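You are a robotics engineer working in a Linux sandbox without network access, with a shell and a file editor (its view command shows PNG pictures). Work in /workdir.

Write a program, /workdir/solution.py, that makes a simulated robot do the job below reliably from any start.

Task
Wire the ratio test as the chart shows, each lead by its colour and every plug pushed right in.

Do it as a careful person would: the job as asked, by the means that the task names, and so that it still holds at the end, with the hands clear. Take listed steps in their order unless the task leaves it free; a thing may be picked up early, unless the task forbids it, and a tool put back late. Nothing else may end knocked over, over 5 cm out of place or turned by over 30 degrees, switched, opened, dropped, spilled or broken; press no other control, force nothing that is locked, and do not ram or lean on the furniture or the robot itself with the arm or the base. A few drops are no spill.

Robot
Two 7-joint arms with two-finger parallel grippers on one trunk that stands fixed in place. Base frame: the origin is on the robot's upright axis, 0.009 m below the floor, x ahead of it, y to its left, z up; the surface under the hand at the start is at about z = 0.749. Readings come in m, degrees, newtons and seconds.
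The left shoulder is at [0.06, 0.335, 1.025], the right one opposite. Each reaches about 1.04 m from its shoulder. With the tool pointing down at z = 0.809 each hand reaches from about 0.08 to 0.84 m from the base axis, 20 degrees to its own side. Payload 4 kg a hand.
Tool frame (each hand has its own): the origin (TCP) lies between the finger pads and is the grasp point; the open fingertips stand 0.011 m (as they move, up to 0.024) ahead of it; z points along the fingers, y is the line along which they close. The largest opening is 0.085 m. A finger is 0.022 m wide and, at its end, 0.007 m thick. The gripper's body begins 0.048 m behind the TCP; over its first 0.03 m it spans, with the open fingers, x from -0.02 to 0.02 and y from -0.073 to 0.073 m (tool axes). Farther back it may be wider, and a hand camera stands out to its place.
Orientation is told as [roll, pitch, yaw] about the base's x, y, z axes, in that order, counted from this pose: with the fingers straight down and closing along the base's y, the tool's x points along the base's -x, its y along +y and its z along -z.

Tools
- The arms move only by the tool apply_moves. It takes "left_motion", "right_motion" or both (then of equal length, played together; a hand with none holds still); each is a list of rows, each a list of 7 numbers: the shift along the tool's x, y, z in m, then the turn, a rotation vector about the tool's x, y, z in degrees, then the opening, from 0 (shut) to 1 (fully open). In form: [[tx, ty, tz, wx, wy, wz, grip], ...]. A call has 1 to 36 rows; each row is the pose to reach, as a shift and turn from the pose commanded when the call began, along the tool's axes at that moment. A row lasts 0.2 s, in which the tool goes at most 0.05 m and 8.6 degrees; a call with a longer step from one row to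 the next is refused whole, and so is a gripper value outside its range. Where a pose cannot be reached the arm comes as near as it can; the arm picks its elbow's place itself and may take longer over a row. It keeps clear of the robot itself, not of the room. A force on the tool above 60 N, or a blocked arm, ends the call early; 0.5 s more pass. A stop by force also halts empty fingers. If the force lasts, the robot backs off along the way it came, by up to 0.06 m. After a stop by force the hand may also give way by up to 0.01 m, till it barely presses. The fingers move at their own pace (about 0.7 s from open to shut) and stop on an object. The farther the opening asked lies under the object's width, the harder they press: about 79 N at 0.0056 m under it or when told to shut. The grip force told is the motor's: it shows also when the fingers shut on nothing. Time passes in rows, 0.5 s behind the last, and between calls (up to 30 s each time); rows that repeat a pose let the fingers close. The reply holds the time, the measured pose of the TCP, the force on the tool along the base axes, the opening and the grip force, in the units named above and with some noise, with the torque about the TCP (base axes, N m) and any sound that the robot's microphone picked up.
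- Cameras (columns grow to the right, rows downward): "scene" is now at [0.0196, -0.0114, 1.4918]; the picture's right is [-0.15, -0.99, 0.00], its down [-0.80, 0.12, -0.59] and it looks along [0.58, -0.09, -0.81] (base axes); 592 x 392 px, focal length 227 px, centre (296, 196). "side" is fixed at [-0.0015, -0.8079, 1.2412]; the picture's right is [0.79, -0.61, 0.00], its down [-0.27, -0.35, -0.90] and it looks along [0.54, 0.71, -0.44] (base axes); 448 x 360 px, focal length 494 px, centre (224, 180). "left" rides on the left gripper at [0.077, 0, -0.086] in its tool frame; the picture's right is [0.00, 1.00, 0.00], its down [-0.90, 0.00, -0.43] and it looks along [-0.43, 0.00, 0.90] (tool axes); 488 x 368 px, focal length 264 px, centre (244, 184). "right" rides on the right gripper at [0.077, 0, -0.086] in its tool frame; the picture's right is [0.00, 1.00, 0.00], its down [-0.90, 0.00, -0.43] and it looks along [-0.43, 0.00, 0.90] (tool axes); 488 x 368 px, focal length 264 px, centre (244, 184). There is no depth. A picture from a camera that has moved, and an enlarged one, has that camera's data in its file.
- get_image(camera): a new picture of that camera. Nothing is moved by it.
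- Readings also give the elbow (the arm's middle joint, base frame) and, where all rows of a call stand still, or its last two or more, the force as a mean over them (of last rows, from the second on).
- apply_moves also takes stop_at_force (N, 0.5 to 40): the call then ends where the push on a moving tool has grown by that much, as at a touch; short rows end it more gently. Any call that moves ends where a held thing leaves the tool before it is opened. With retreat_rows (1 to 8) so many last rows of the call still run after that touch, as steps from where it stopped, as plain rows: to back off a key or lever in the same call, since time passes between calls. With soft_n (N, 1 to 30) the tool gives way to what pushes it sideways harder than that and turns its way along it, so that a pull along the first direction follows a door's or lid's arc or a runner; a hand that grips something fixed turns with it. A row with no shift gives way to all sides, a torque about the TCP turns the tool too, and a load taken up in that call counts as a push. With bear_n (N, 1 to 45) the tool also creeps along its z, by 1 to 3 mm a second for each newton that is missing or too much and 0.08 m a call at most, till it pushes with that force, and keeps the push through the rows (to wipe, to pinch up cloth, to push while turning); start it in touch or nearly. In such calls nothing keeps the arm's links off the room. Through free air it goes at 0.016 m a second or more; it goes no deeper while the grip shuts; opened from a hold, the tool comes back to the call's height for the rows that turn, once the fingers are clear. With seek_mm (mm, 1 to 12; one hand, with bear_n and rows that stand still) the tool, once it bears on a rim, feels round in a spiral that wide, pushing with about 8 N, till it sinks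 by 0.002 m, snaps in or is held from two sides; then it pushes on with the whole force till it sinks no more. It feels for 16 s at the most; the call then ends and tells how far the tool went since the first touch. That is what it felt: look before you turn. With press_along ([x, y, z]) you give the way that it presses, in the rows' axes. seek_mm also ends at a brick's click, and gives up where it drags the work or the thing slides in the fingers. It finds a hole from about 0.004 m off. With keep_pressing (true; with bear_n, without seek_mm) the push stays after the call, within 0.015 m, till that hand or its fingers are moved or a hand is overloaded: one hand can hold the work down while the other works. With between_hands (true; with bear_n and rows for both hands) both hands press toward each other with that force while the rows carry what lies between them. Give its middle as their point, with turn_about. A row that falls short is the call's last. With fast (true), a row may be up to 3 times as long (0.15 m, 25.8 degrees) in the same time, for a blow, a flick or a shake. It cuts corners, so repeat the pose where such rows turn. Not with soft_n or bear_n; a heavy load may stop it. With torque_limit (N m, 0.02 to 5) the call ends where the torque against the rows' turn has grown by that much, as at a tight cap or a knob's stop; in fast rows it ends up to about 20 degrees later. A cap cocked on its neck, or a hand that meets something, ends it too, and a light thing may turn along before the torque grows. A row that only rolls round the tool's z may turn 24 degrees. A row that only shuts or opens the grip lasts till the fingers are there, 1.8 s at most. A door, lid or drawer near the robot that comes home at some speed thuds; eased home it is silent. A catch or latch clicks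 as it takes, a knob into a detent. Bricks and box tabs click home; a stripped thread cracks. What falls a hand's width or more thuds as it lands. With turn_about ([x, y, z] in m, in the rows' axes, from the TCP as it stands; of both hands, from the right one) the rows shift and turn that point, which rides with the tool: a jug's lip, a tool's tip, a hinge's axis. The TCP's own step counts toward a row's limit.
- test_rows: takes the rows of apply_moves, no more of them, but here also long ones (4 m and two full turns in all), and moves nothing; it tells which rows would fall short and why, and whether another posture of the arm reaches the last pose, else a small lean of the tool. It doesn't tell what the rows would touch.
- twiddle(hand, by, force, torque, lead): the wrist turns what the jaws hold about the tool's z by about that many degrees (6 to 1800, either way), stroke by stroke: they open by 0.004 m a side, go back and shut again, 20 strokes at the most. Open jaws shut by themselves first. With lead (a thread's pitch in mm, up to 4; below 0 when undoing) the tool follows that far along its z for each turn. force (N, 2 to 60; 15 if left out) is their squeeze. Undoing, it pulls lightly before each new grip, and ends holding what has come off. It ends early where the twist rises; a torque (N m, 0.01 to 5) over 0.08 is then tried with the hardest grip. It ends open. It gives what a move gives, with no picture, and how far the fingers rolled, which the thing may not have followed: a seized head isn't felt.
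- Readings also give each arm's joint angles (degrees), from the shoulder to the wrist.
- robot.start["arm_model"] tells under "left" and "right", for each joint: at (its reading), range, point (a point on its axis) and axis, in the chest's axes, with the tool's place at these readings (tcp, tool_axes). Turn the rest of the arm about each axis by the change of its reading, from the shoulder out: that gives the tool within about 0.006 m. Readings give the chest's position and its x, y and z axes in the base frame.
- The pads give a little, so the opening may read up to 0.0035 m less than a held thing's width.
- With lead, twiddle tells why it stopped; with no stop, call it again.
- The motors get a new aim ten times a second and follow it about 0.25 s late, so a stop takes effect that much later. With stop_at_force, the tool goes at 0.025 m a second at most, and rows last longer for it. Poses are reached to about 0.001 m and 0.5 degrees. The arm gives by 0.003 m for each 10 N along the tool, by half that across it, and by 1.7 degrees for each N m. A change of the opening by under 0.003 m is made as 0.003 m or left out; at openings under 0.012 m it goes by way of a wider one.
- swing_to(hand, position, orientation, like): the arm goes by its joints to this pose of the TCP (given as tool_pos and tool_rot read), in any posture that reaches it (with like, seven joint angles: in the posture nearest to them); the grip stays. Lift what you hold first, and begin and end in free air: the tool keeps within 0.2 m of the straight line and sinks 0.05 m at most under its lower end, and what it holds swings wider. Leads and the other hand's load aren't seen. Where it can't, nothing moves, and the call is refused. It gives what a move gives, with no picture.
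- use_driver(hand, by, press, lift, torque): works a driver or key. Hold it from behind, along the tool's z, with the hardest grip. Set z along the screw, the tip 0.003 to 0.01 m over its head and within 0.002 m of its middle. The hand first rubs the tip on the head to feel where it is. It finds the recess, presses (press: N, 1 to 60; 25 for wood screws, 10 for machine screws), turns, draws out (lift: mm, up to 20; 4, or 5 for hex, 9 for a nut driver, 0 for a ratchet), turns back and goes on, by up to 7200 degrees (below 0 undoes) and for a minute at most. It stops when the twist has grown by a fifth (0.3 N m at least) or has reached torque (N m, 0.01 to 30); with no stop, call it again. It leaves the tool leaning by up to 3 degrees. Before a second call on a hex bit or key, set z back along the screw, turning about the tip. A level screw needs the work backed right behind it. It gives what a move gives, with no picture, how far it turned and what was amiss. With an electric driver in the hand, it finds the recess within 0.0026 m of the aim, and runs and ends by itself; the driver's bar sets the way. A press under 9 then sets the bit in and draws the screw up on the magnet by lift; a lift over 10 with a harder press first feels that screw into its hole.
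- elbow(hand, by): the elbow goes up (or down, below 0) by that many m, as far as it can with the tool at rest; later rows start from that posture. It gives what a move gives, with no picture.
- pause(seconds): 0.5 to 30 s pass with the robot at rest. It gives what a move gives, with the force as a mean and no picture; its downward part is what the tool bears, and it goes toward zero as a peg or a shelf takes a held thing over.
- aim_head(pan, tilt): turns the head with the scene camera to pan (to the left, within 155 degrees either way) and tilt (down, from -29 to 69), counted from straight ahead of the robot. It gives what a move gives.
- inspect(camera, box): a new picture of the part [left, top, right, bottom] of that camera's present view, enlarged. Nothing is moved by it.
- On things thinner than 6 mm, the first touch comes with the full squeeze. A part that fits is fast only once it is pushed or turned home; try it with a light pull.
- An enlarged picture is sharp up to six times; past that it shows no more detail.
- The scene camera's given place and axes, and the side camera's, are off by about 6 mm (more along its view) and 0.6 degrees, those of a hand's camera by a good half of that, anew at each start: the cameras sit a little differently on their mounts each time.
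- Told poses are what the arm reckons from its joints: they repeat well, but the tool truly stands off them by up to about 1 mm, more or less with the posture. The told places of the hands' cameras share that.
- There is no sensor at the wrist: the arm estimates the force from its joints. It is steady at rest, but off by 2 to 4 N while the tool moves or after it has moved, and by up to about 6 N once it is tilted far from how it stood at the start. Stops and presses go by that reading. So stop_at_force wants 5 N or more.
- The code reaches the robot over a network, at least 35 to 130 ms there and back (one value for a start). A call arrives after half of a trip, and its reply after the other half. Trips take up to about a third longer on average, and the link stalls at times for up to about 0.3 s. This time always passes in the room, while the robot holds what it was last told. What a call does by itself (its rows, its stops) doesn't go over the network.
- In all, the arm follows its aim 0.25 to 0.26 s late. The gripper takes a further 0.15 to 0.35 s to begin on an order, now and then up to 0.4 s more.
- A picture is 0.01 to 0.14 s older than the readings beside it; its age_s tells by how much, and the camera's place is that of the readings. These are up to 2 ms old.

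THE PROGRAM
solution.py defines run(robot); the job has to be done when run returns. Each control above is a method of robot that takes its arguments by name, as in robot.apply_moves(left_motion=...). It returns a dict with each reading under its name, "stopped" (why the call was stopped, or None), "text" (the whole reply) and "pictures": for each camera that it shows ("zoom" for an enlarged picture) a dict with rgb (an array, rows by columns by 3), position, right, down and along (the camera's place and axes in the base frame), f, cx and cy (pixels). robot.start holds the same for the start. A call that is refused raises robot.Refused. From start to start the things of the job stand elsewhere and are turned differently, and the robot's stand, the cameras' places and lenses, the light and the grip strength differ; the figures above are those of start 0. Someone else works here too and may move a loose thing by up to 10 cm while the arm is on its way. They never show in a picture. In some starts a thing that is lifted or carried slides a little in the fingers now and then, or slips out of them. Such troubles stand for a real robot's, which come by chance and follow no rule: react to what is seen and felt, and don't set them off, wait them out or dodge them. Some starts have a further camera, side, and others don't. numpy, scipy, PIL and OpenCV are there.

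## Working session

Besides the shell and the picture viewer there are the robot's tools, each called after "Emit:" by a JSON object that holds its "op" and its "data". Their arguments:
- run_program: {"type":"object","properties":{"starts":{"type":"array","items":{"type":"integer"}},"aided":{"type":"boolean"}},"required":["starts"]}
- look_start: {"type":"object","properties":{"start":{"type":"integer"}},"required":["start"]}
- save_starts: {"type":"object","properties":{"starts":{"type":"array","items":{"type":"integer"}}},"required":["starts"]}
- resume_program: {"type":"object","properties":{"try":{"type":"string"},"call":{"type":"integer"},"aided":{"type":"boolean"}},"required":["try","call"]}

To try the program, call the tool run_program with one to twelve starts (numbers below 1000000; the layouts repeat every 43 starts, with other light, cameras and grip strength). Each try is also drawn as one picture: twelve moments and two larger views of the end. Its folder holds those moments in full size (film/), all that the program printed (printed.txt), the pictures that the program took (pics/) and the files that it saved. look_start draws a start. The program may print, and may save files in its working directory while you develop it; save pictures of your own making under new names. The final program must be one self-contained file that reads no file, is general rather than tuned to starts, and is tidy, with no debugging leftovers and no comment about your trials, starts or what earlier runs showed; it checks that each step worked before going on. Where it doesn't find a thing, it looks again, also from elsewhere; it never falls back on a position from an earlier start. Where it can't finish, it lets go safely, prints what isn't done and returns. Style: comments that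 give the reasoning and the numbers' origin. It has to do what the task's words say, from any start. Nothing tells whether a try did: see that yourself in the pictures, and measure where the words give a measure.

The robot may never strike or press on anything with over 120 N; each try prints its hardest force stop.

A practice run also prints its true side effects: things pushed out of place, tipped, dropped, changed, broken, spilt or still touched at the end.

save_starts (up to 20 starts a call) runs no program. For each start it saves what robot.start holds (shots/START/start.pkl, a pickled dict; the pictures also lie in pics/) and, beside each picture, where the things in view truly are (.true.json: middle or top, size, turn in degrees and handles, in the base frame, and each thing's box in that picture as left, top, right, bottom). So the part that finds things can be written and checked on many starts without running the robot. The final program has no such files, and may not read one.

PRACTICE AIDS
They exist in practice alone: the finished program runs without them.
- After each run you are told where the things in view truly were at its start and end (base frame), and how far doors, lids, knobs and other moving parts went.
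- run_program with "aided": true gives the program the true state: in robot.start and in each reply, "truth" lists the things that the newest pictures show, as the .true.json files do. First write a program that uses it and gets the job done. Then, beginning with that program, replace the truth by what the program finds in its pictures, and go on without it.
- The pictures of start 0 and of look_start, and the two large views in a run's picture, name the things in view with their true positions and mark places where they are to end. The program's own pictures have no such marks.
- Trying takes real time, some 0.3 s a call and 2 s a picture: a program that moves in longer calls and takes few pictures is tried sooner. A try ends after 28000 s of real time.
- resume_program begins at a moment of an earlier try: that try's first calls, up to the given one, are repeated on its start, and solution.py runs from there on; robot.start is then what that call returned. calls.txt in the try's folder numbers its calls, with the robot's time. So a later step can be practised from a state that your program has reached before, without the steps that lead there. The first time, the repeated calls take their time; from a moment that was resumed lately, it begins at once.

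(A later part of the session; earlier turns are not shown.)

```bash
cd /workdir && cat src/z_dev.py rs.py build.py
```

```text
import pickle, traceback
np.set_printoptions(suppress=True, linewidth=200)
_L = {"n": 0, "pic": 0, "f": None, "calls": 0}
PAL = np.uint8([[255,0,0],[0,0,0],[255,220,0],[0,80,255],[255,255,255],[90,150,90],[128,0,128]])
def log(*a):
    if _L["f"] is None: _L["f"] = open("log.txt", "w")
    print(f"[{_L['calls']}|{_L['pic']}]", *a, file=_L["f"], flush=True)
def dump(name, labels):
    cv2.imwrite(f"d{_L['pic']:03d}_{name}.png", PAL[labels][..., ::-1])
def mark(picture, pts):
    log("MARK", [(round(float(u), 1), round(float(v), 1)) for u, v in pts])
def spy(tag, job=None):
    if tag == "comb": job.camera.take()
class _Tap:
    def __init__(s, r): s.r = r; s.start = r.start; s.Refused = r.Refused
    def __getattr__(s, k):
        f = getattr(s.r, k)
        def g(**kw):
            rep = f(**kw); _L["calls"] += 1
            if rep.get("pictures"):
                _L["pic"] += 1
                d = dict(list(rep["pictures"].values())[0], camera=kw["camera"], truth=rep.get("truth"), last={k: v for k, v in _L.get("last", {}).items() if k not in ("pictures", "truth", "text")})
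                d["rgb"] = cv2.imencode(".jpg", d["rgb"], [cv2.IMWRITE_JPEG_QUALITY, 97, cv2.IMWRITE_JPEG_SAMPLING_FACTOR, cv2.IMWRITE_JPEG_SAMPLING_FACTOR_444])[1]
                with open("pics.pkl", "ab") as o: pickle.dump(d, o)
            elif "time_s" in rep: _L["last"] = rep
            return rep
        return g
_run = run
def run(robot):
    try: _run(_Tap(robot))
    except Exception: print(traceback.format_exc()[-900:])
def resume_from(blobs):
    import base64, zlib
    def restore(job):
        b = job.bench
        for h in job.hands: h.camera.take() if 0 else None
        S = min(pickle.loads(zlib.decompress(base64.b64decode(blobs))), key=lambda s: abs(s["t"] - job.robot.start["time_s"]))
        b.instruments = []
        for d in S["boxes"]:
            box = Instrument.__new__(Instrument); box.__dict__.update({k: np.array(v, np.float32 if k == "pattern" else float) if k in ("pattern", "origin") else v for k, v in d.items()}); b.instruments.append(box)
        b.scale, b.z, b.middle, b.heading, b.seated = S["scale"], S["z"], np.array(S["middle"]), S["heading"], S["seated"]; job.snapped = dict.fromkeys(b.seated, True)
        for c in (b.head, *(h.camera for h in job.hands)): c.mount = np.array(S["mounts"][c.name])
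        b.first_pictures = [Picture({k: cv2.imdecode(np.frombuffer(v, np.uint8), 1) if k == "rgb" else np.array(v) if isinstance(v, list) else v for k, v in d.items()}, b.head.mount) for d in S["first"]]
    Job.find_instruments = restore
    init = Job.__init__
    def init2(job, robot):
        pics = {}
        for c in ("scene", "left", "right"): pics.update(robot.get_image(camera=c)["pictures"])
        robot.start = {**robot.start, **robot.pause(seconds=0.5), "pictures": pics}
        init(job, robot)
    Job.__init__ = init2
# rs.py RUN:STEP ... : build a dev solution that resumes before that step's look; prints the call numbers
from t5 import *
import base64,zlib,subprocess
builtins.log=lambda *a:None
def state(s,step):
    b=bench_of(s); P=pics(s); L=open(rundir(s)+'/log.txt').read().split('\n')
    i=[int(re.match(r'\[\d+\|(\d+)',l)[1]) for l in L if ' scale ' in l][0]
    pic=[Picture(P[j],b.mounts['scene']) for j in range(i-5,i+1) if P[j]['camera']=='scene' and P[j]['f']>600]
    for box in b.instruments: box.pattern=print_pattern(pic,box.panel(box.origin,box.heading,0))
    looks=[k for k,l in enumerate(L) if 'follow (0, 1)' in l]; k=looks[step]; seated={}
    for l in L[:k]:
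        m=re.search(r'plan (\w+) (\w+)',l)
        if m: c,n=m[1],m[2]
        if re.search(r'home \S+ True',l): seated[int(n)]=COLOURS.index(c)
    last=[l for l in L[:k] if ' swing ' in l or ' mv ' in l][-1]
    b.first_pictures=pic; b.seated=seated; b.pic=int(re.match(r'\[\d+\|(\d+)',L[k])[1]); b.P=P
    return b,int(re.match(r'\[(\d+)',last)[1]),float(last.split()[-1])
def job_at(s,step):
    b,_,_=state(s,step)
    class R: start=pickle.load(open('shots/0/start.pkl','rb')); Refused=KeyError
    job=Job(R); b.robot,b.hands,b.head=R,job.hands,job.bench.head; job.bench=b
    I=[]; j=b.pic
    while b.P[j]['camera']=='scene' and b.P[j]['f']>600 and j>b.pic-6: I.insert(0,j); j-=1
    b.head.cover=lambda *a:[Picture(b.P[j],b.mounts['scene']) for j in I]; b.look()
    return job
if __name__=='__main__':
    S=[]
    for a in sys.argv[1:]:
        s,step=a.split(':'); b,call,t=state(s,int(step)); print(rundir(s),'call',call,t,b.seated)
        S.append(dict(first=[{k:(cv2.imencode('.jpg',v,[1,93])[1].tobytes() if k=='rgb' else np.array(v).tolist()) for k,v in p.data.items() if k in ('rgb','position','right','down','along','f','cx','cy')} for p in b.first_pictures],t=t,scale=b.scale,z=b.z,middle=b.middle.tolist(),heading=b.heading,seated=b.seated,mounts={k:v.tolist() for k,v in b.mounts.items()},
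          boxes=[{k:(v.round(4).tolist() if isinstance(v,np.ndarray) else {n:float(o) for n,o in v.items()} if k=='offsets' else v if k=='numbers' else float(v)) for k,v in box.__dict__.items()} for box in b.instruments]))
    subprocess.run(['python3','build.py'])
    open('solution.py','a').write('resume_from(%r)\n'%base64.b64encode(zlib.compress(pickle.dumps(S,2))).decode())
import sys,glob,re
final='final' in sys.argv
out=''
for f in sorted(glob.glob('/workdir/src/[a-y]_*.py')):
    t=''.join(l for l in open(f) if '#DEV' not in l and not(final and '#LOG' in l))
    out+=t.strip('\n')+'\n\n\n'
out=out.rstrip('\n')+'\n'
if not final: out+=open('/workdir/src/z_dev.py').read()+'\n'+'\n'.join(a for a in sys.argv[1:])+'\n'
open('/workdir/solution.py','w').write(out); compile(out,'s','exec'); print(len(out.split('\n')),'lines')
```

```bash
cd /workdir && cat src/b_leads.py src/c_arm.py
```

```text
from a_geo import *  #DEV

COLOURS = ("red", "black", "yellow", "blue", "white")
RED, BLACK, YELLOW, BLUE, WHITE, MAT, UNSEEN = range(7)

# Plug, measured along its axis from the place where it is gripped (m).
TIP, SHOULDER, TAIL, NECK = 0.034, 0.018, -0.011, -0.022
PIN_RADIUS, PLUG_RADIUS, CORD_RADIUS = 0.002, 0.0062, 0.0023


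class Piece(NamedTuple):
    """A plug or a stretch of cord that lies somewhere. A plug heads where its pin points;
    a cord that is `aloft` hangs over the mat."""
    colour: int
    place: np.ndarray
    heading: float
    score: float
    is_plug: bool
    aloft: bool = False


def chroma(rgb):
    """Log ratios of red and of blue to green: the same in light and in shade."""
    logs = np.log(rgb + 6.0)
    return logs[..., [0, 2]] - logs[..., [1]]


def mat_colour(rgb):
    """The bench mat's colour among these pixels: that of those near the greenest in hue."""
    hues = chroma(rgb)
    greenest = np.median(hues[hues.sum(axis=1) <= np.percentile(hues.sum(axis=1), 20)], axis=0)
    away = np.linalg.norm(hues - greenest, axis=1)
    return np.median(rgb[away < 0.2 + away.min()], axis=0)


def label_colours(picture, sheet, wanted):
    """The sheet's cells labelled as a lead's colour, MAT or UNSEEN. Light and cast differ from
    picture to picture and from place to place, so each cell is compared with the mat round it."""
    drawn, seen = sheet.draw(picture, cv2.GaussianBlur(np.float32(picture.rgb), (0, 0), 0.7))
    seen &= wanted
    labels = np.full(sheet.shape, UNSEEN, np.uint8)
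    if seen.sum() < 200:
        return labels

    def spread(image):
        return cv2.GaussianBlur(np.float32(image), (0, 0), 0.007 / sheet.cell)
    logs, usual = np.log(drawn + 6), mat_colour(drawn[seen][::5])
    greenness = np.clip(-chroma(usual).mean(), 0.22, 0.45)
    is_mat = seen & (np.linalg.norm(chroma(drawn) - chroma(usual), axis=-1) < 0.4 * greenness)
    for _ in range(2):
        mat = (spread(logs * is_mat[..., None]) + 1e-3 * np.log(usual + 6)) / (spread(is_mat)[..., None] + 1e-3)
        red, green, blue = np.moveaxis(logs - mat, -1, 0)
        greyer = (red + blue) / 2 - green
        is_grey, is_red = greyer > 0.65 * greenness, (red - green > 0.7) & (red - blue > 0.55)
        # Each limit lies about half way between the mat and the palest look of that colour.
        labels[:] = MAT
        labels[(green - greyer < -0.65) | is_grey] = BLACK
        labels[(red > 0.5) & (blue > 0.38) & (green > 0.2)] = WHITE
        labels[ndimage.binary_dilation(is_red, iterations=2)] = MAT  # red and green blur to grey
        labels[(blue - green > 0.35) & (blue - red > 0.3)] = BLUE
        labels[is_red] = RED
        labels[(red - blue > 0.5) & (green - blue > 0.3 * (red - blue))] = YELLOW
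        is_mat = ndimage.binary_erosion(seen & (labels == MAT), iterations=2)
    # Blur widens a bright lead; its true edge is where its contrast has fallen to about half.
    contrast = np.float32(np.linalg.norm(drawn + 6 - np.exp(mat), axis=-1))
    for colour in (RED, YELLOW, BLUE, WHITE):
        own = labels == colour
        labels[own & (contrast < 0.5 * cv2.dilate(contrast * own, disc(0.007, sheet)))] = MAT
    labels[~seen] = UNSEEN
    return labels


def disc(diameter, sheet):
    size = 2 * round(diameter / sheet.cell / 2 - 0.5) + 1
    return cv2.getStructuringElement(cv2.MORPH_ELLIPSE, (size, size))


def distances(mask, sheet):
    """For each cell, how far the mask reaches round it."""
    return cv2.distanceTransform(np.uint8(mask), cv2.DIST_L2, 5) * sheet.cell


def heights_of(labels, sheet):
    """How high the things on the mat stand: what is thin is a cord, what is thick a plug."""
    heights = np.zeros(sheet.shape, np.float32)
    for colour, (width, radius) in itertools.product(range(MAT), ((0.003, CORD_RADIUS), (0.009, PLUG_RADIUS))):
        mask = cv2.morphologyEx(np.uint8(labels == colour), cv2.MORPH_OPEN, disc(width, sheet))
        heights = np.maximum(heights, np.float32(2 * radius) * mask)
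    return heights


def plug_patches():
    """Points (along, across) on a lying plug: the two halves of its body, its two flanks,
    the room beside and beyond the pin, the pin, and the cord's root."""
    def patch(along, across):
        return np.array(list(itertools.product(np.linspace(*along), across)))
    body, pin = (TAIL + 0.001, SHOULDER - 0.001, 14), (SHOULDER + 0.002, TIP - 0.002, 7)
    return [patch(body, (0.0015, 0.0035, 0.005)), patch(body, (-0.0015, -0.0035, -0.005)),
            patch(body, (-0.0105, -0.0085, 0.0085, 0.0105)),
            np.vstack([patch((SHOULDER + 0.0022, SHOULDER + 0.007, 4), (-0.005, -0.004, 0.004, 0.005)),
                       patch((TAIL - 0.006, TAIL - 0.002, 3), (-0.0055, 0.0055))]),
            patch(pin, (-0.0008, 0.0008)), patch((TIP + 0.003, TIP + 0.009, 4), (-0.001, 0.001)),
            patch((NECK - 0.008, TAIL - 0.002, 9), (-0.001, 0.001))]


def find_plugs(labels, sheet, colour, allowed):
    """Plugs of this colour lying on the sheet, the surest first."""
    def soft(mask):
        return cv2.GaussianBlur(np.float32(mask), (0, 0), 0.001 / sheet.cell)
    highlight = disc(0.007 if colour == BLACK else 0.003, sheet)
    mask = cv2.morphologyEx(np.uint8(labels == colour), cv2.MORPH_CLOSE, highlight)
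    own, gold = soft(mask), soft(labels == YELLOW) * 0.7 + soft(labels < MAT) * 0.3
    patches = plug_patches()
    points, ends = np.vstack(patches), np.cumsum([len(p) for p in patches])

    def fit(poses):
        angle = np.radians(poses[:, 2:])
        x = poses[:, :1] + points[:, 0] * np.cos(angle) - points[:, 1] * np.sin(angle)
        y = poses[:, 1:2] + points[:, 0] * np.sin(angle) + points[:, 1] * np.cos(angle)
        places = np.split(np.dstack([x, y, 0 * x]), ends[:-1], axis=1)
        left, right, flanks, corners, pin, beyond, root = (
            sheet.sample(gold if k == 4 else own, p).mean(axis=1) for k, p in enumerate(places))
        return (left * right - 0.6 * flanks - 0.9 * corners + 0.3 * pin - 0.3 * beyond + 0.3 * root) / 1.5

    def around(pose, shifts, turns):
        return pose + np.array(list(itertools.product(shifts, shifts, turns)))

    thick = cv2.GaussianBlur(np.float32(mask), (0, 0), 0.005 / sheet.cell)
    middles = [cell for cell in peaks(thick * allowed, 0.45, 0.005 / sheet.cell) if thick[tuple(cell)] < 0.97]
    found = []
    for cell in middles[:30]:
        poses = around(np.r_[sheet.point(cell)[:2], 0], np.linspace(-0.01, 0.01, 9), range(0, 360, 12))
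        for shift, turn in ((0.003, 8), (0.001, 2.5)):
            poses = around(poses[fit(poses).argmax()], np.linspace(-shift, shift, 7), np.linspace(-turn, turn, 7))
        scores = fit(poses)
        x, y, heading = poses[scores.argmax()]
        found.append(Piece(colour, np.array([x, y, sheet.middle[2]]), wrap(heading), float(scores.max()), True))
    plugs = []
    for plug in sorted(found, key=lambda plug: -plug.score):
        if plug.score > 0.35 and all(length(plug.place - other.place) > 0.02 for other in plugs):
            plugs.append(plug)
    return plugs


def find_cords(labels, sheet, colour, allowed):
    """Straight stretches of this colour's cord on the sheet, about a centimetre apart."""
    cells = np.argwhere((labels == colour) & allowed)
    points, cords = sheet.point(cells), []
    for point in points[np.unique(cells // round(0.012 / sheet.cell), axis=0, return_index=True)[1]]:
        near = points[np.linalg.norm(points - point, axis=1) < 0.014]
        if len(near) * sheet.cell ** 2 > 60e-6:  # half of what 28 mm of cord cover
            spreads, axes = np.linalg.eigh(np.cov(near[:, :2].T))
            if spreads[0] < 0.0022 ** 2 and spreads[1] > 0.007 ** 2:
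                cords.append(Piece(colour, near.mean(axis=0), heading_of(axes[:, 1]), 1.0, False))
    return cords
from b_leads import *  #DEV

FULL_OPENING = 0.085
EMPTY = 0.0019      # shut on nothing the opening reads 1.6 mm, on a cord 2.1 mm or more
FINGERTIP = 0.0232  # ahead of the TCP, with the fingers nearly shut
PAD = 0.011         # half a finger's width
GRIP = 0.0195       # the gripped plug's axis, ahead of the TCP
CAMERA_PLACE, CAMERA_AXIS = np.array([0.077, 0, -0.086]), np.array([-0.43, 0, 0.9])  # tool axes
EASY = 0.7          # the strain up to which an arm has room left for a step's small corrections
DOWN = np.diag([1.0, -1.0, -1.0])


def pose_at(point, heading, tilt, roll=0.0):
    """A hand's pose: where its grip point is, the side its camera is on (heading), how far
    the fingers point from straight down to that side (tilt), and its sideways lean (roll)."""
    return np.array([*point, heading, tilt, roll], float)


def shifted(pose, by):
    return pose + [*by, 0, 0, 0]


def tool_frame(pose):
    """TCP and tool axes (as columns) of a pose."""
    axes = Rotation.from_euler("ZXY", [pose[3], pose[5], -pose[4]], degrees=True).as_matrix() @ DOWN
    return pose[:3] - GRIP * axes[:, 2], axes


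def pose_of(tcp, axes, near):
    """The pose with this TCP and these tool axes whose heading is within half a turn of `near`."""
    heading, roll, tilt = Rotation.from_matrix(axes @ DOWN).as_euler("ZXY", degrees=True)
    return pose_at(tcp + GRIP * axes[:, 2], near + wrap(heading - near), -tilt, roll)


def rocking(pose, mouth):
    """Poses that rock a plug to and fro about its pin in the socket's `mouth`. A pin that is
    cocked by a few degrees jams; rocked by 5 degrees, it passes through the upright."""
    pivot, angles = mouth - 0.005 * UP, -5 * np.sin(np.linspace(0, 2 * np.pi, 13)[1:])
    turns = Rotation.from_rotvec(angles[:, None] * level(pose[3] - 90), degrees=True)
    return [np.r_[pivot + arm, pose[3:] + [0, angle, 0]] for arm, angle in zip(turns.apply(pose[:3] - pivot), angles)]


def looking_at(target, heading, tilt, distance):
    """The pose in which the hand's camera has the target on its axis, that far off."""
    tcp, axes = tool_frame(pose_at([0, 0, 0], heading, tilt))
    return pose_at(target - tcp - axes @ (CAMERA_PLACE + distance * CAMERA_AXIS), heading, tilt)


def between(poses, step, turn):
    """Poses along the straight legs that join these, at most `step` m and `turn` degrees apart."""
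    for a, b in zip(poses, poses[1:]):
        angle = 1.1 * max(length((b - a)[3:]), abs(b[3] - a[3]) + 0.5 * abs(b[4] - a[4]))
        count = max(1, int(np.ceil(max((length((b - a)[:3]) + GRIP * np.radians(angle)) / step, angle / turn))))
        yield from np.linspace(a, b, count + 1)[1:]


class Trouble(Exception):
    """A step didn't work."""


class Arm:
    """Kinematics of one arm, to foresee the postures that a way would lead it through."""

    def __init__(self, start, side):
        model, chest = start["arm_model"][side], np.array(start["chest position"])
        self.zero, self.limits = np.radians(model["at"]), np.radians(model["range"])
        self.points, self.tcp = np.array(model["point"]) + chest, np.array(model["tcp"]) + chest
        self.axes = np.array([np.array(axis) / length(axis) for axis in model["axis"]])
        self.tool = Rotation.from_matrix(np.array(model["tool_axes"]).T).as_matrix()

    def forward(self, joints):
        """TCP, tool axes, and each joint's place and axis."""
        turns = Rotation.from_rotvec(self.axes * (joints - self.zero)[:, None]).as_matrix()
        turn, shift, points, axes = np.eye(3), np.zeros(3), [], []
        for point, axis, own in zip(self.points, self.axes, turns):
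            points.append(turn @ point + shift)
            axes.append(turn @ axis)
            turn = turn @ own
            shift = points[-1] - turn @ point
        return turn @ self.tcp + shift, turn @ self.tool, np.array(points), np.array(axes)

    def solve(self, pose, joints, rounds):
        """Joints for a pose by least joint motion, as the robot picks them; their places;
        and how far the tool was still off in the last round."""
        tcp, tool = tool_frame(pose)
        for _ in range(rounds):
            at, turned, points, axes = self.forward(joints)
            miss = np.r_[tcp - at, cv2.Rodrigues(tool @ turned.T)[0].ravel()]
            jacobian = np.hstack([np.cross(axes, at - points), axes]).T
            change = jacobian.T @ np.linalg.solve(jacobian @ jacobian.T + 1e-4 * np.eye(6), miss)
            joints = joints + change / max(1.0, np.abs(change).max() / 0.4)
        return joints, points, length(miss[:3])

    def strain(self, joints, poses):
        """How awkward a way is, and the joints at its end. 0 is easy; from 1 on a joint is at
        its limit, the arm is stretched out, or the forearm is at the robot's columns or the bench."""
        worst = 0.0
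        for pose in between(poses, 0.06, 14):
            joints, points, miss = self.solve(pose, joints, 3)
            room = np.minimum(joints - self.limits[:, 0], self.limits[:, 1] - joints).min()
            forearm = np.linspace(points[3], points[5], 4)
            mast = np.linalg.norm(forearm[:, :2], axis=1).min()
            column = length(np.abs(points[5, :2]) - np.abs(self.points[0, :2]))
            worst = max(worst, (17 - np.degrees(room)) / 15, (0.2 - mast) / 0.06,
                        (0.19 - column) / 0.05, (1.0 - points[3, 2]) / 0.08,
                        (45 - np.degrees(joints[3])) / 25, miss / 0.004)
            if worst > 2:
                return 2.0, joints
        return worst, joints

    def postures(self, poses, limit=EASY):
        """Postures to begin this way in, with the elbow in, up or out and the wrist bent
        either way, as far as they are easy: (strain, joints at its start, joints at its end)."""
        inward = -np.sign(self.points[0, 1]) * heading_of(poses[0][:3] - self.points[0])
        for swivel in (-50, 0, 50):
            joints = self.solve(poses[0], np.radians([inward + swivel, 35, swivel, 100, 0, 40, 0]), 25)[0]
            for start in (joints, joints * [1, 1, 1, 1, 1, -1, 1] + np.radians([0, 0, 0, 0, 180, 0, 180])):
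                start = np.radians(wrap(np.degrees(start)))
                strain, end = self.strain(start, [poses[0], *poses])
                if strain < limit:
                    yield strain, start, end

    def wishes(self, joints, place, along):
        """What is asked of a posture on a way, as (change with each joint, amount that is missing),
        weighted: the grip point near the way, though not at its pace, and above all not under it;
        the forearm 0.18 m off the mast."""
        tcp, tool, points, axes = self.forward(joints)
        at = tcp + GRIP * tool[:, 2]
        weights = np.vstack([np.eye(3) - 0.8 * np.outer(along, along) / (along @ along + 1e-5),
                             UP * (2 if abs(along[2]) > 0.04 else 10)])
        slopes, missing = list(weights @ np.cross(axes, at - points).T), list(weights @ (place - at))
        for point in np.linspace(points[3], points[5], 3):
            if length(point[:2]) < 0.18:
                slopes.append(4 * np.cross(axes, point - points) @ level(heading_of(point)) * (np.arange(7) < 4))
                missing.append(4 * (0.18 - length(point[:2])))
        return np.array(slopes), np.array(missing)

    def thread(self, start, end, places):
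        """A posture for each of these places, from `start` to `end`, however the tool is turned
        between. Like a stretched band they change evenly, and keep the joints 9 degrees off their
        limits; step by step the band is drawn harder toward what is wished for."""
        path, count = np.linspace(start, end, len(places)), len(places) - 2
        even = np.kron(2 * np.eye(count) - np.eye(count, k=1) - np.eye(count, k=-1), np.eye(7))
        for weight in np.minimum(np.geomspace(0.1, 50, 32), 8):
            blocks, pull = [], np.diff(path, 2, axis=0)
            for k, (joints, place, along) in enumerate(zip(path[1:], places[1:], places[2:] - places[:-2])):
                slopes, missing = (weight * part for part in self.wishes(joints, place, along))
                over = joints - np.clip(joints, self.limits[:, 0] + 0.15, self.limits[:, 1] - 0.15)
                blocks.append(slopes.T @ slopes + np.diag(0.02 * weight + 30 * (over != 0)))
                pull[k] += slopes.T @ missing - 30 * over
            change = np.linalg.solve(even + linalg.block_diag(*blocks), pull.ravel()).reshape(-1, 7)
            path[1:-1] += change / max(1.0, np.abs(change).max() / 0.2)
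        return path


class Hand:
    """One hand: where it is, its camera, and its moves in base coordinates."""

    def __init__(self, robot, side):
        self.robot, self.side, self.reading = robot, side, robot.start
        self.arm, self.camera = Arm(robot.start, side), Camera(robot, side)
        self.opening, self.heading, self.snapped = FULL_OPENING, 0.0, False
        out = 1 if side == "left" else -1
        # At rest the hand is outside the head's view of the bench and the other arm's way,
        # with every joint near the middle of its range.
        self.rest = pose_at([0.40, 0.62 * out, 1.05], 20 * out, 10)
        self.rest_joints = self.arm.solve(self.rest, np.radians([-40, 10, 0, 90, 0, 65, 20]), 30)[0]
        self.notice(robot.start)
        self.camera.attach(*self.frame())

    def told(self, name):
        return np.array(self.reading[f"{self.side}_{name}"])

    def notice(self, reply):
        self.reading = reply
        self.snapped |= "snap" in reply.get("text", "")
        self.camera.carrier = self.frame()
        return reply

    def frame(self):
        turn = Rotation.from_euler("xyz", self.told("tool_rot"), degrees=True).as_matrix()
        return self.told("tool_pos"), turn @ np.diag([-1.0, 1.0, -1.0])

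    def pose(self):
        return pose_of(*self.frame(), self.heading)

    def joints(self):
        return np.radians(self.told("joint angles"))

    def send(self, poses, aim=None, **options):
        """One call through these poses. Rows count from the pose that was last commanded:
        `aim` while the arm is loaded, else the one it has."""
        start = self.pose()
        tcp, axes = tool_frame(start if aim is None else aim)
        rows = []
        for pose in poses:
            goal, turned = tool_frame(pose)
            turn = Rotation.from_matrix(axes.T @ turned).as_rotvec(degrees=True)
            rows.append([float(v) for v in (*axes.T @ (goal - tcp), *turn, self.opening / FULL_OPENING)])
        reply = self.notice(self.robot.apply_moves(**{f"{self.side}_motion": rows}, **options))
        # Headings count whole turns, so that of the row where the hand ended is kept.
        now = self.pose()
        self.heading = min([start, *poses], key=lambda p: length((p - now)[:3]) + abs(wrap(p[3] - now[3])) / 300)[3]
        log("  mv", self.side[0], len(rows), poses[-1].round(3), "err", ((self.pose() - poses[-1]) * [1e3, 1e3, 1e3, 1, 1, 1]).round(1), "F", self.told("ft_force"), self.told("opening"), self.told("joint angles").round().astype(int), (reply["stopped"] or "")[:90], reply.get("heard", ""), reply["time_s"])  #LOG
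        return reply["stopped"]

    def go(self, *poses, step=0.04, **options):
        """Through free air, by way of these poses."""
        way = list(between([self.pose(), *poses], step, 8.0))
        for first in range(0, len(way), 36):
            part = way[first:first + 36]
            stopped = self.send(part, **options)
            if stopped or length((self.pose() - part[-1])[:3]) > 0.009:
                raise Trouble(stopped or f"the {self.side} hand didn't get where it should")

    def creep(self, pose):
        """Slowly to a pose near things; anything in the way is a Trouble."""
        self.go(pose, step=0.005, stop_at_force=8)

    def feel(self, depth, force, step=0.002):
        """Slowly down till the push has grown by `force`; whether it has within that depth."""
        start = self.pose()
        rows = np.linspace(start, shifted(start, -depth * UP), min(36, int(np.ceil(depth / step))) + 1)
        return bool(self.send(rows[1:], stop_at_force=force))

    def press(self, calm, mouth):
        """Pushes a plug down into the socket's `mouth`, some 6 N harder with each step, till a snap
        is heard and the push is over 28 N; then takes the load off. It gives up at 45 N (the
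        stiffest fit takes 36) or 13 mm over the mouth, where the fingers are nearly on the panel.
        The arm gives way aslant, which would cock the plug, so each step also takes back the
        sideways force (against the reading `calm`, at the arm's 0.2 mm a newton) and the lean."""
        start = aim = before = self.pose()
        limit = 45
        for _ in range(20):
            push, pose = self.told("ft_force") - calm, self.pose()
            if self.snapped:
                limit = min(limit, max(28, push[2] + 2), 36)
            if push[2] > limit or pose[2] < mouth[2] + 0.013:
                break
            goal = aim + [*0.0002 * push[:2], -0.0045, *(start - pose)[3:]]
            rows = [(aim + goal) / 2, goal]
            if push[2] > 18 and before[2] - pose[2] < 0.001 and not self.snapped:
                rows += [goal + rocked - pose for rocked in rocking(pose, mouth)]
            if self.send(rows, aim):
                return
            aim, before = goal, pose
        self.send(np.linspace(aim, self.pose(), 6)[1:], aim)

    def bear(self, mouth):
        """The robot's own push of 42 N on the plug. A stretched arm gives so much that rows
        count as blocked from about 30 N on."""
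        self.send(3 * rocking(self.pose(), mouth), bear_n=42, press_along=(-UP @ self.frame()[1]).tolist())

    def fingers(self, opening, sink=0.0):
        self.opening = opening
        self.send([shifted(self.pose(), -sink * UP)] * 4)
        return self.width()

    def width(self):
        return float(self.told("opening"))

    def swing(self, joints):
        """Into this posture; tells whether the robot found a way there."""
        tcp, axes = self.arm.forward(joints)[:2]
        angles = Rotation.from_matrix(axes @ np.diag([-1.0, 1.0, -1.0])).as_euler("xyz", degrees=True)
        try:
            reply = self.notice(self.robot.swing_to(hand=self.side, position=tcp.tolist(), orientation=angles.tolist(),
                                                    like=np.degrees(joints).tolist()))
        except self.robot.Refused:
            import sys; log("   NOTE refused"); log("   why", sys.exc_info()[1], np.degrees(joints).round(), tcp.round(2))  #LOG
            return False
        log("  swing", self.side[0], self.pose().round(2), np.degrees(joints).round().astype(int), "off", np.degrees(np.abs(self.joints() - joints).max()).round(), "F", self.told("ft_force"), self.told("opening"), reply["stopped"] or "", reply["time_s"])  #LOG
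        if reply["stopped"]:
            raise Trouble(reply["stopped"])
        return True

    def stations(self, poses, posture, stride):
        """Postures on the way by these poses' places, at most `stride` m and 35 degrees apart."""
        corners, places, turns = np.array([self.pose(), *poses])[:, :3], [self.pose()[:3]], []
        for a, b in zip(corners, corners[1:]):
            places += list(np.linspace(a, b, 3 + int(length(b - a) / 0.035))[1:])
            turns.append(len(places) - 1)
        path, kept = self.arm.thread(self.joints(), posture, np.array(places)), [0]
        tcps = [self.arm.forward(joints)[0] for joints in path]
        for k in range(1, len(path)):
            if (k in turns or length(tcps[k + 1] - tcps[kept[-1]]) > stride
                    or np.abs(path[k + 1] - path[kept[-1]]).max() > np.radians(35)):
                kept.append(k)
        return path[kept[1:]]

    def glide(self, poses, posture, stride=0.25):
        """By way of these poses' places to the last pose, and there into this posture. Rows can't
        choose the posture and one long swing would stray, so it goes in short swings. A swing
        has no gentle stop, so the force is read after each: it stays under 7 N in free air, and
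        a box is dragged from about 10 N on. A hand that is caught goes back its way."""
        width, trail = self.width(), []
        limit = max(8.5, length(self.told("ft_force")) + 2)
        for station in self.stations(poses, posture, stride):
            trail.append(self.joints())
            arrived = self.swing(station)
            if self.width() < width - 0.003:
                raise Trouble("the plug slid out of the pads")
            if length(self.told("ft_force")) > limit:
                for joints in trail[::-1]:
                    self.swing(joints)
                raise Trouble(f"the {self.side} hand or its lead is caught")
        self.heading = poses[-1][3]
        if not arrived:
            self.go(poses[-1])

    def park(self, *by_way_of, stride=0.25):
        self.glide([*by_way_of, self.rest], self.rest_joints, stride)


class Camera:
    """One camera, with its mounting error once that is measured."""

    def __init__(self, robot, name):
        self.robot, self.name, self.mount = robot, name, np.zeros(6)
        self.whole = robot.start["pictures"][name]
        self.carrier = self.carrier_then = (np.zeros(3), np.eye(3))

    def attach(self, origin, axes):
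        """Notes where the hand that carries the camera stood for the last whole picture."""
        self.carrier_then = (origin, axes)

    def take(self):
        self.whole = self.robot.get_image(camera=self.name)["pictures"][self.name]
        self.attach(*self.carrier)
        return Picture(self.whole, self.mount)

    def view(self):
        """The camera as it stands now, without taking a picture."""
        turn = self.carrier[1] @ self.carrier_then[1].T
        data = dict(self.whole, **{axis: turn @ self.whole[axis] for axis in ("right", "down", "along")})
        data["position"] = self.carrier[0] + turn @ (self.whole["position"] - self.carrier_then[0])
        return Picture(data, self.mount)

    def enlarge(self, pixel, times):
        size = np.array(self.whole["rgb"].shape[1::-1])
        part = (size / times).round()
        corner = np.clip(pixel - part / 2, 0, size - part).round()
        box = [int(v) for v in (*corner, *corner + part)]
        return Picture(self.robot.inspect(camera=self.name, box=box)["pictures"]["zoom"], self.mount)

    def zoom(self, point, times):
        return self.enlarge(self.view().project(point), times)

    def cover(self, points, focal):
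        """Enlarged pictures of that focal length (px) which together show all these points.
        They overlap by more than a socket's width."""
        view = self.view()
        size = np.array(view.rgb.shape[1::-1])
        pixels = np.clip(view.project(points), 0, size)
        low, high, part = pixels.min(axis=0), pixels.max(axis=0), size * view.f / focal
        overlap = 0.04 * view.f
        counts = np.ceil((high - low - overlap) / (part - overlap)).astype(int)
        middles = [np.linspace(a + p / 2, b - p / 2, n) if n > 1 else [(a + b) / 2]
                   for a, b, p, n in zip(low, high, part, counts)]
        return [self.enlarge(np.array(m), focal / view.f) for m in itertools.product(*middles)]


def gripper_gap(pose, points, opening=0.0165):
    """Least distance of these points from the nearly shut gripper; below 0 inside it."""
    tcp, axes = tool_frame(pose)
    x, y, z = ((points - tcp) @ axes).T
    behind = FINGERTIP - z

    def block(first, last, low, high, half):
        return np.max([first - behind, behind - last, low - x, x - high, abs(y) - half], axis=0).min()
    # The fingers' linkage spreads from the pads toward the knuckles.
    thick = np.interp(behind, [0.035, 0.047, 0.08, 0.09], [PAD, 0.02, 0.02, 0.032])
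    wide = np.interp(behind, [0, 0.035, 0.047, 0.091], np.r_[opening / 2 + np.array([0.0078, 0.015, 0.031]), 0.061 + opening / 6])
    return float(min(block(0, 0.125, -thick, thick, wide),
                     block(0.110, 0.33, -0.045, 0.045, 0.045),   # wrist
                     block(0.095, 0.14, 0.030, 0.105, 0.018),    # camera
                     block(0.130, 0.18, -0.070, 0.0, 0.025)))    # connector


def fingertips(pose, opening):
    """Points on the ends of both fingers, with half a millimetre to spare."""
    tcp, axes = tool_frame(pose)
    across = opening / 2 + np.linspace(-0.0005, 0.0075, 5)
    points = itertools.product(np.linspace(-PAD, PAD, 9), [*across, *-across], [FINGERTIP])
    return tcp + np.array(list(points)) @ axes.T
```

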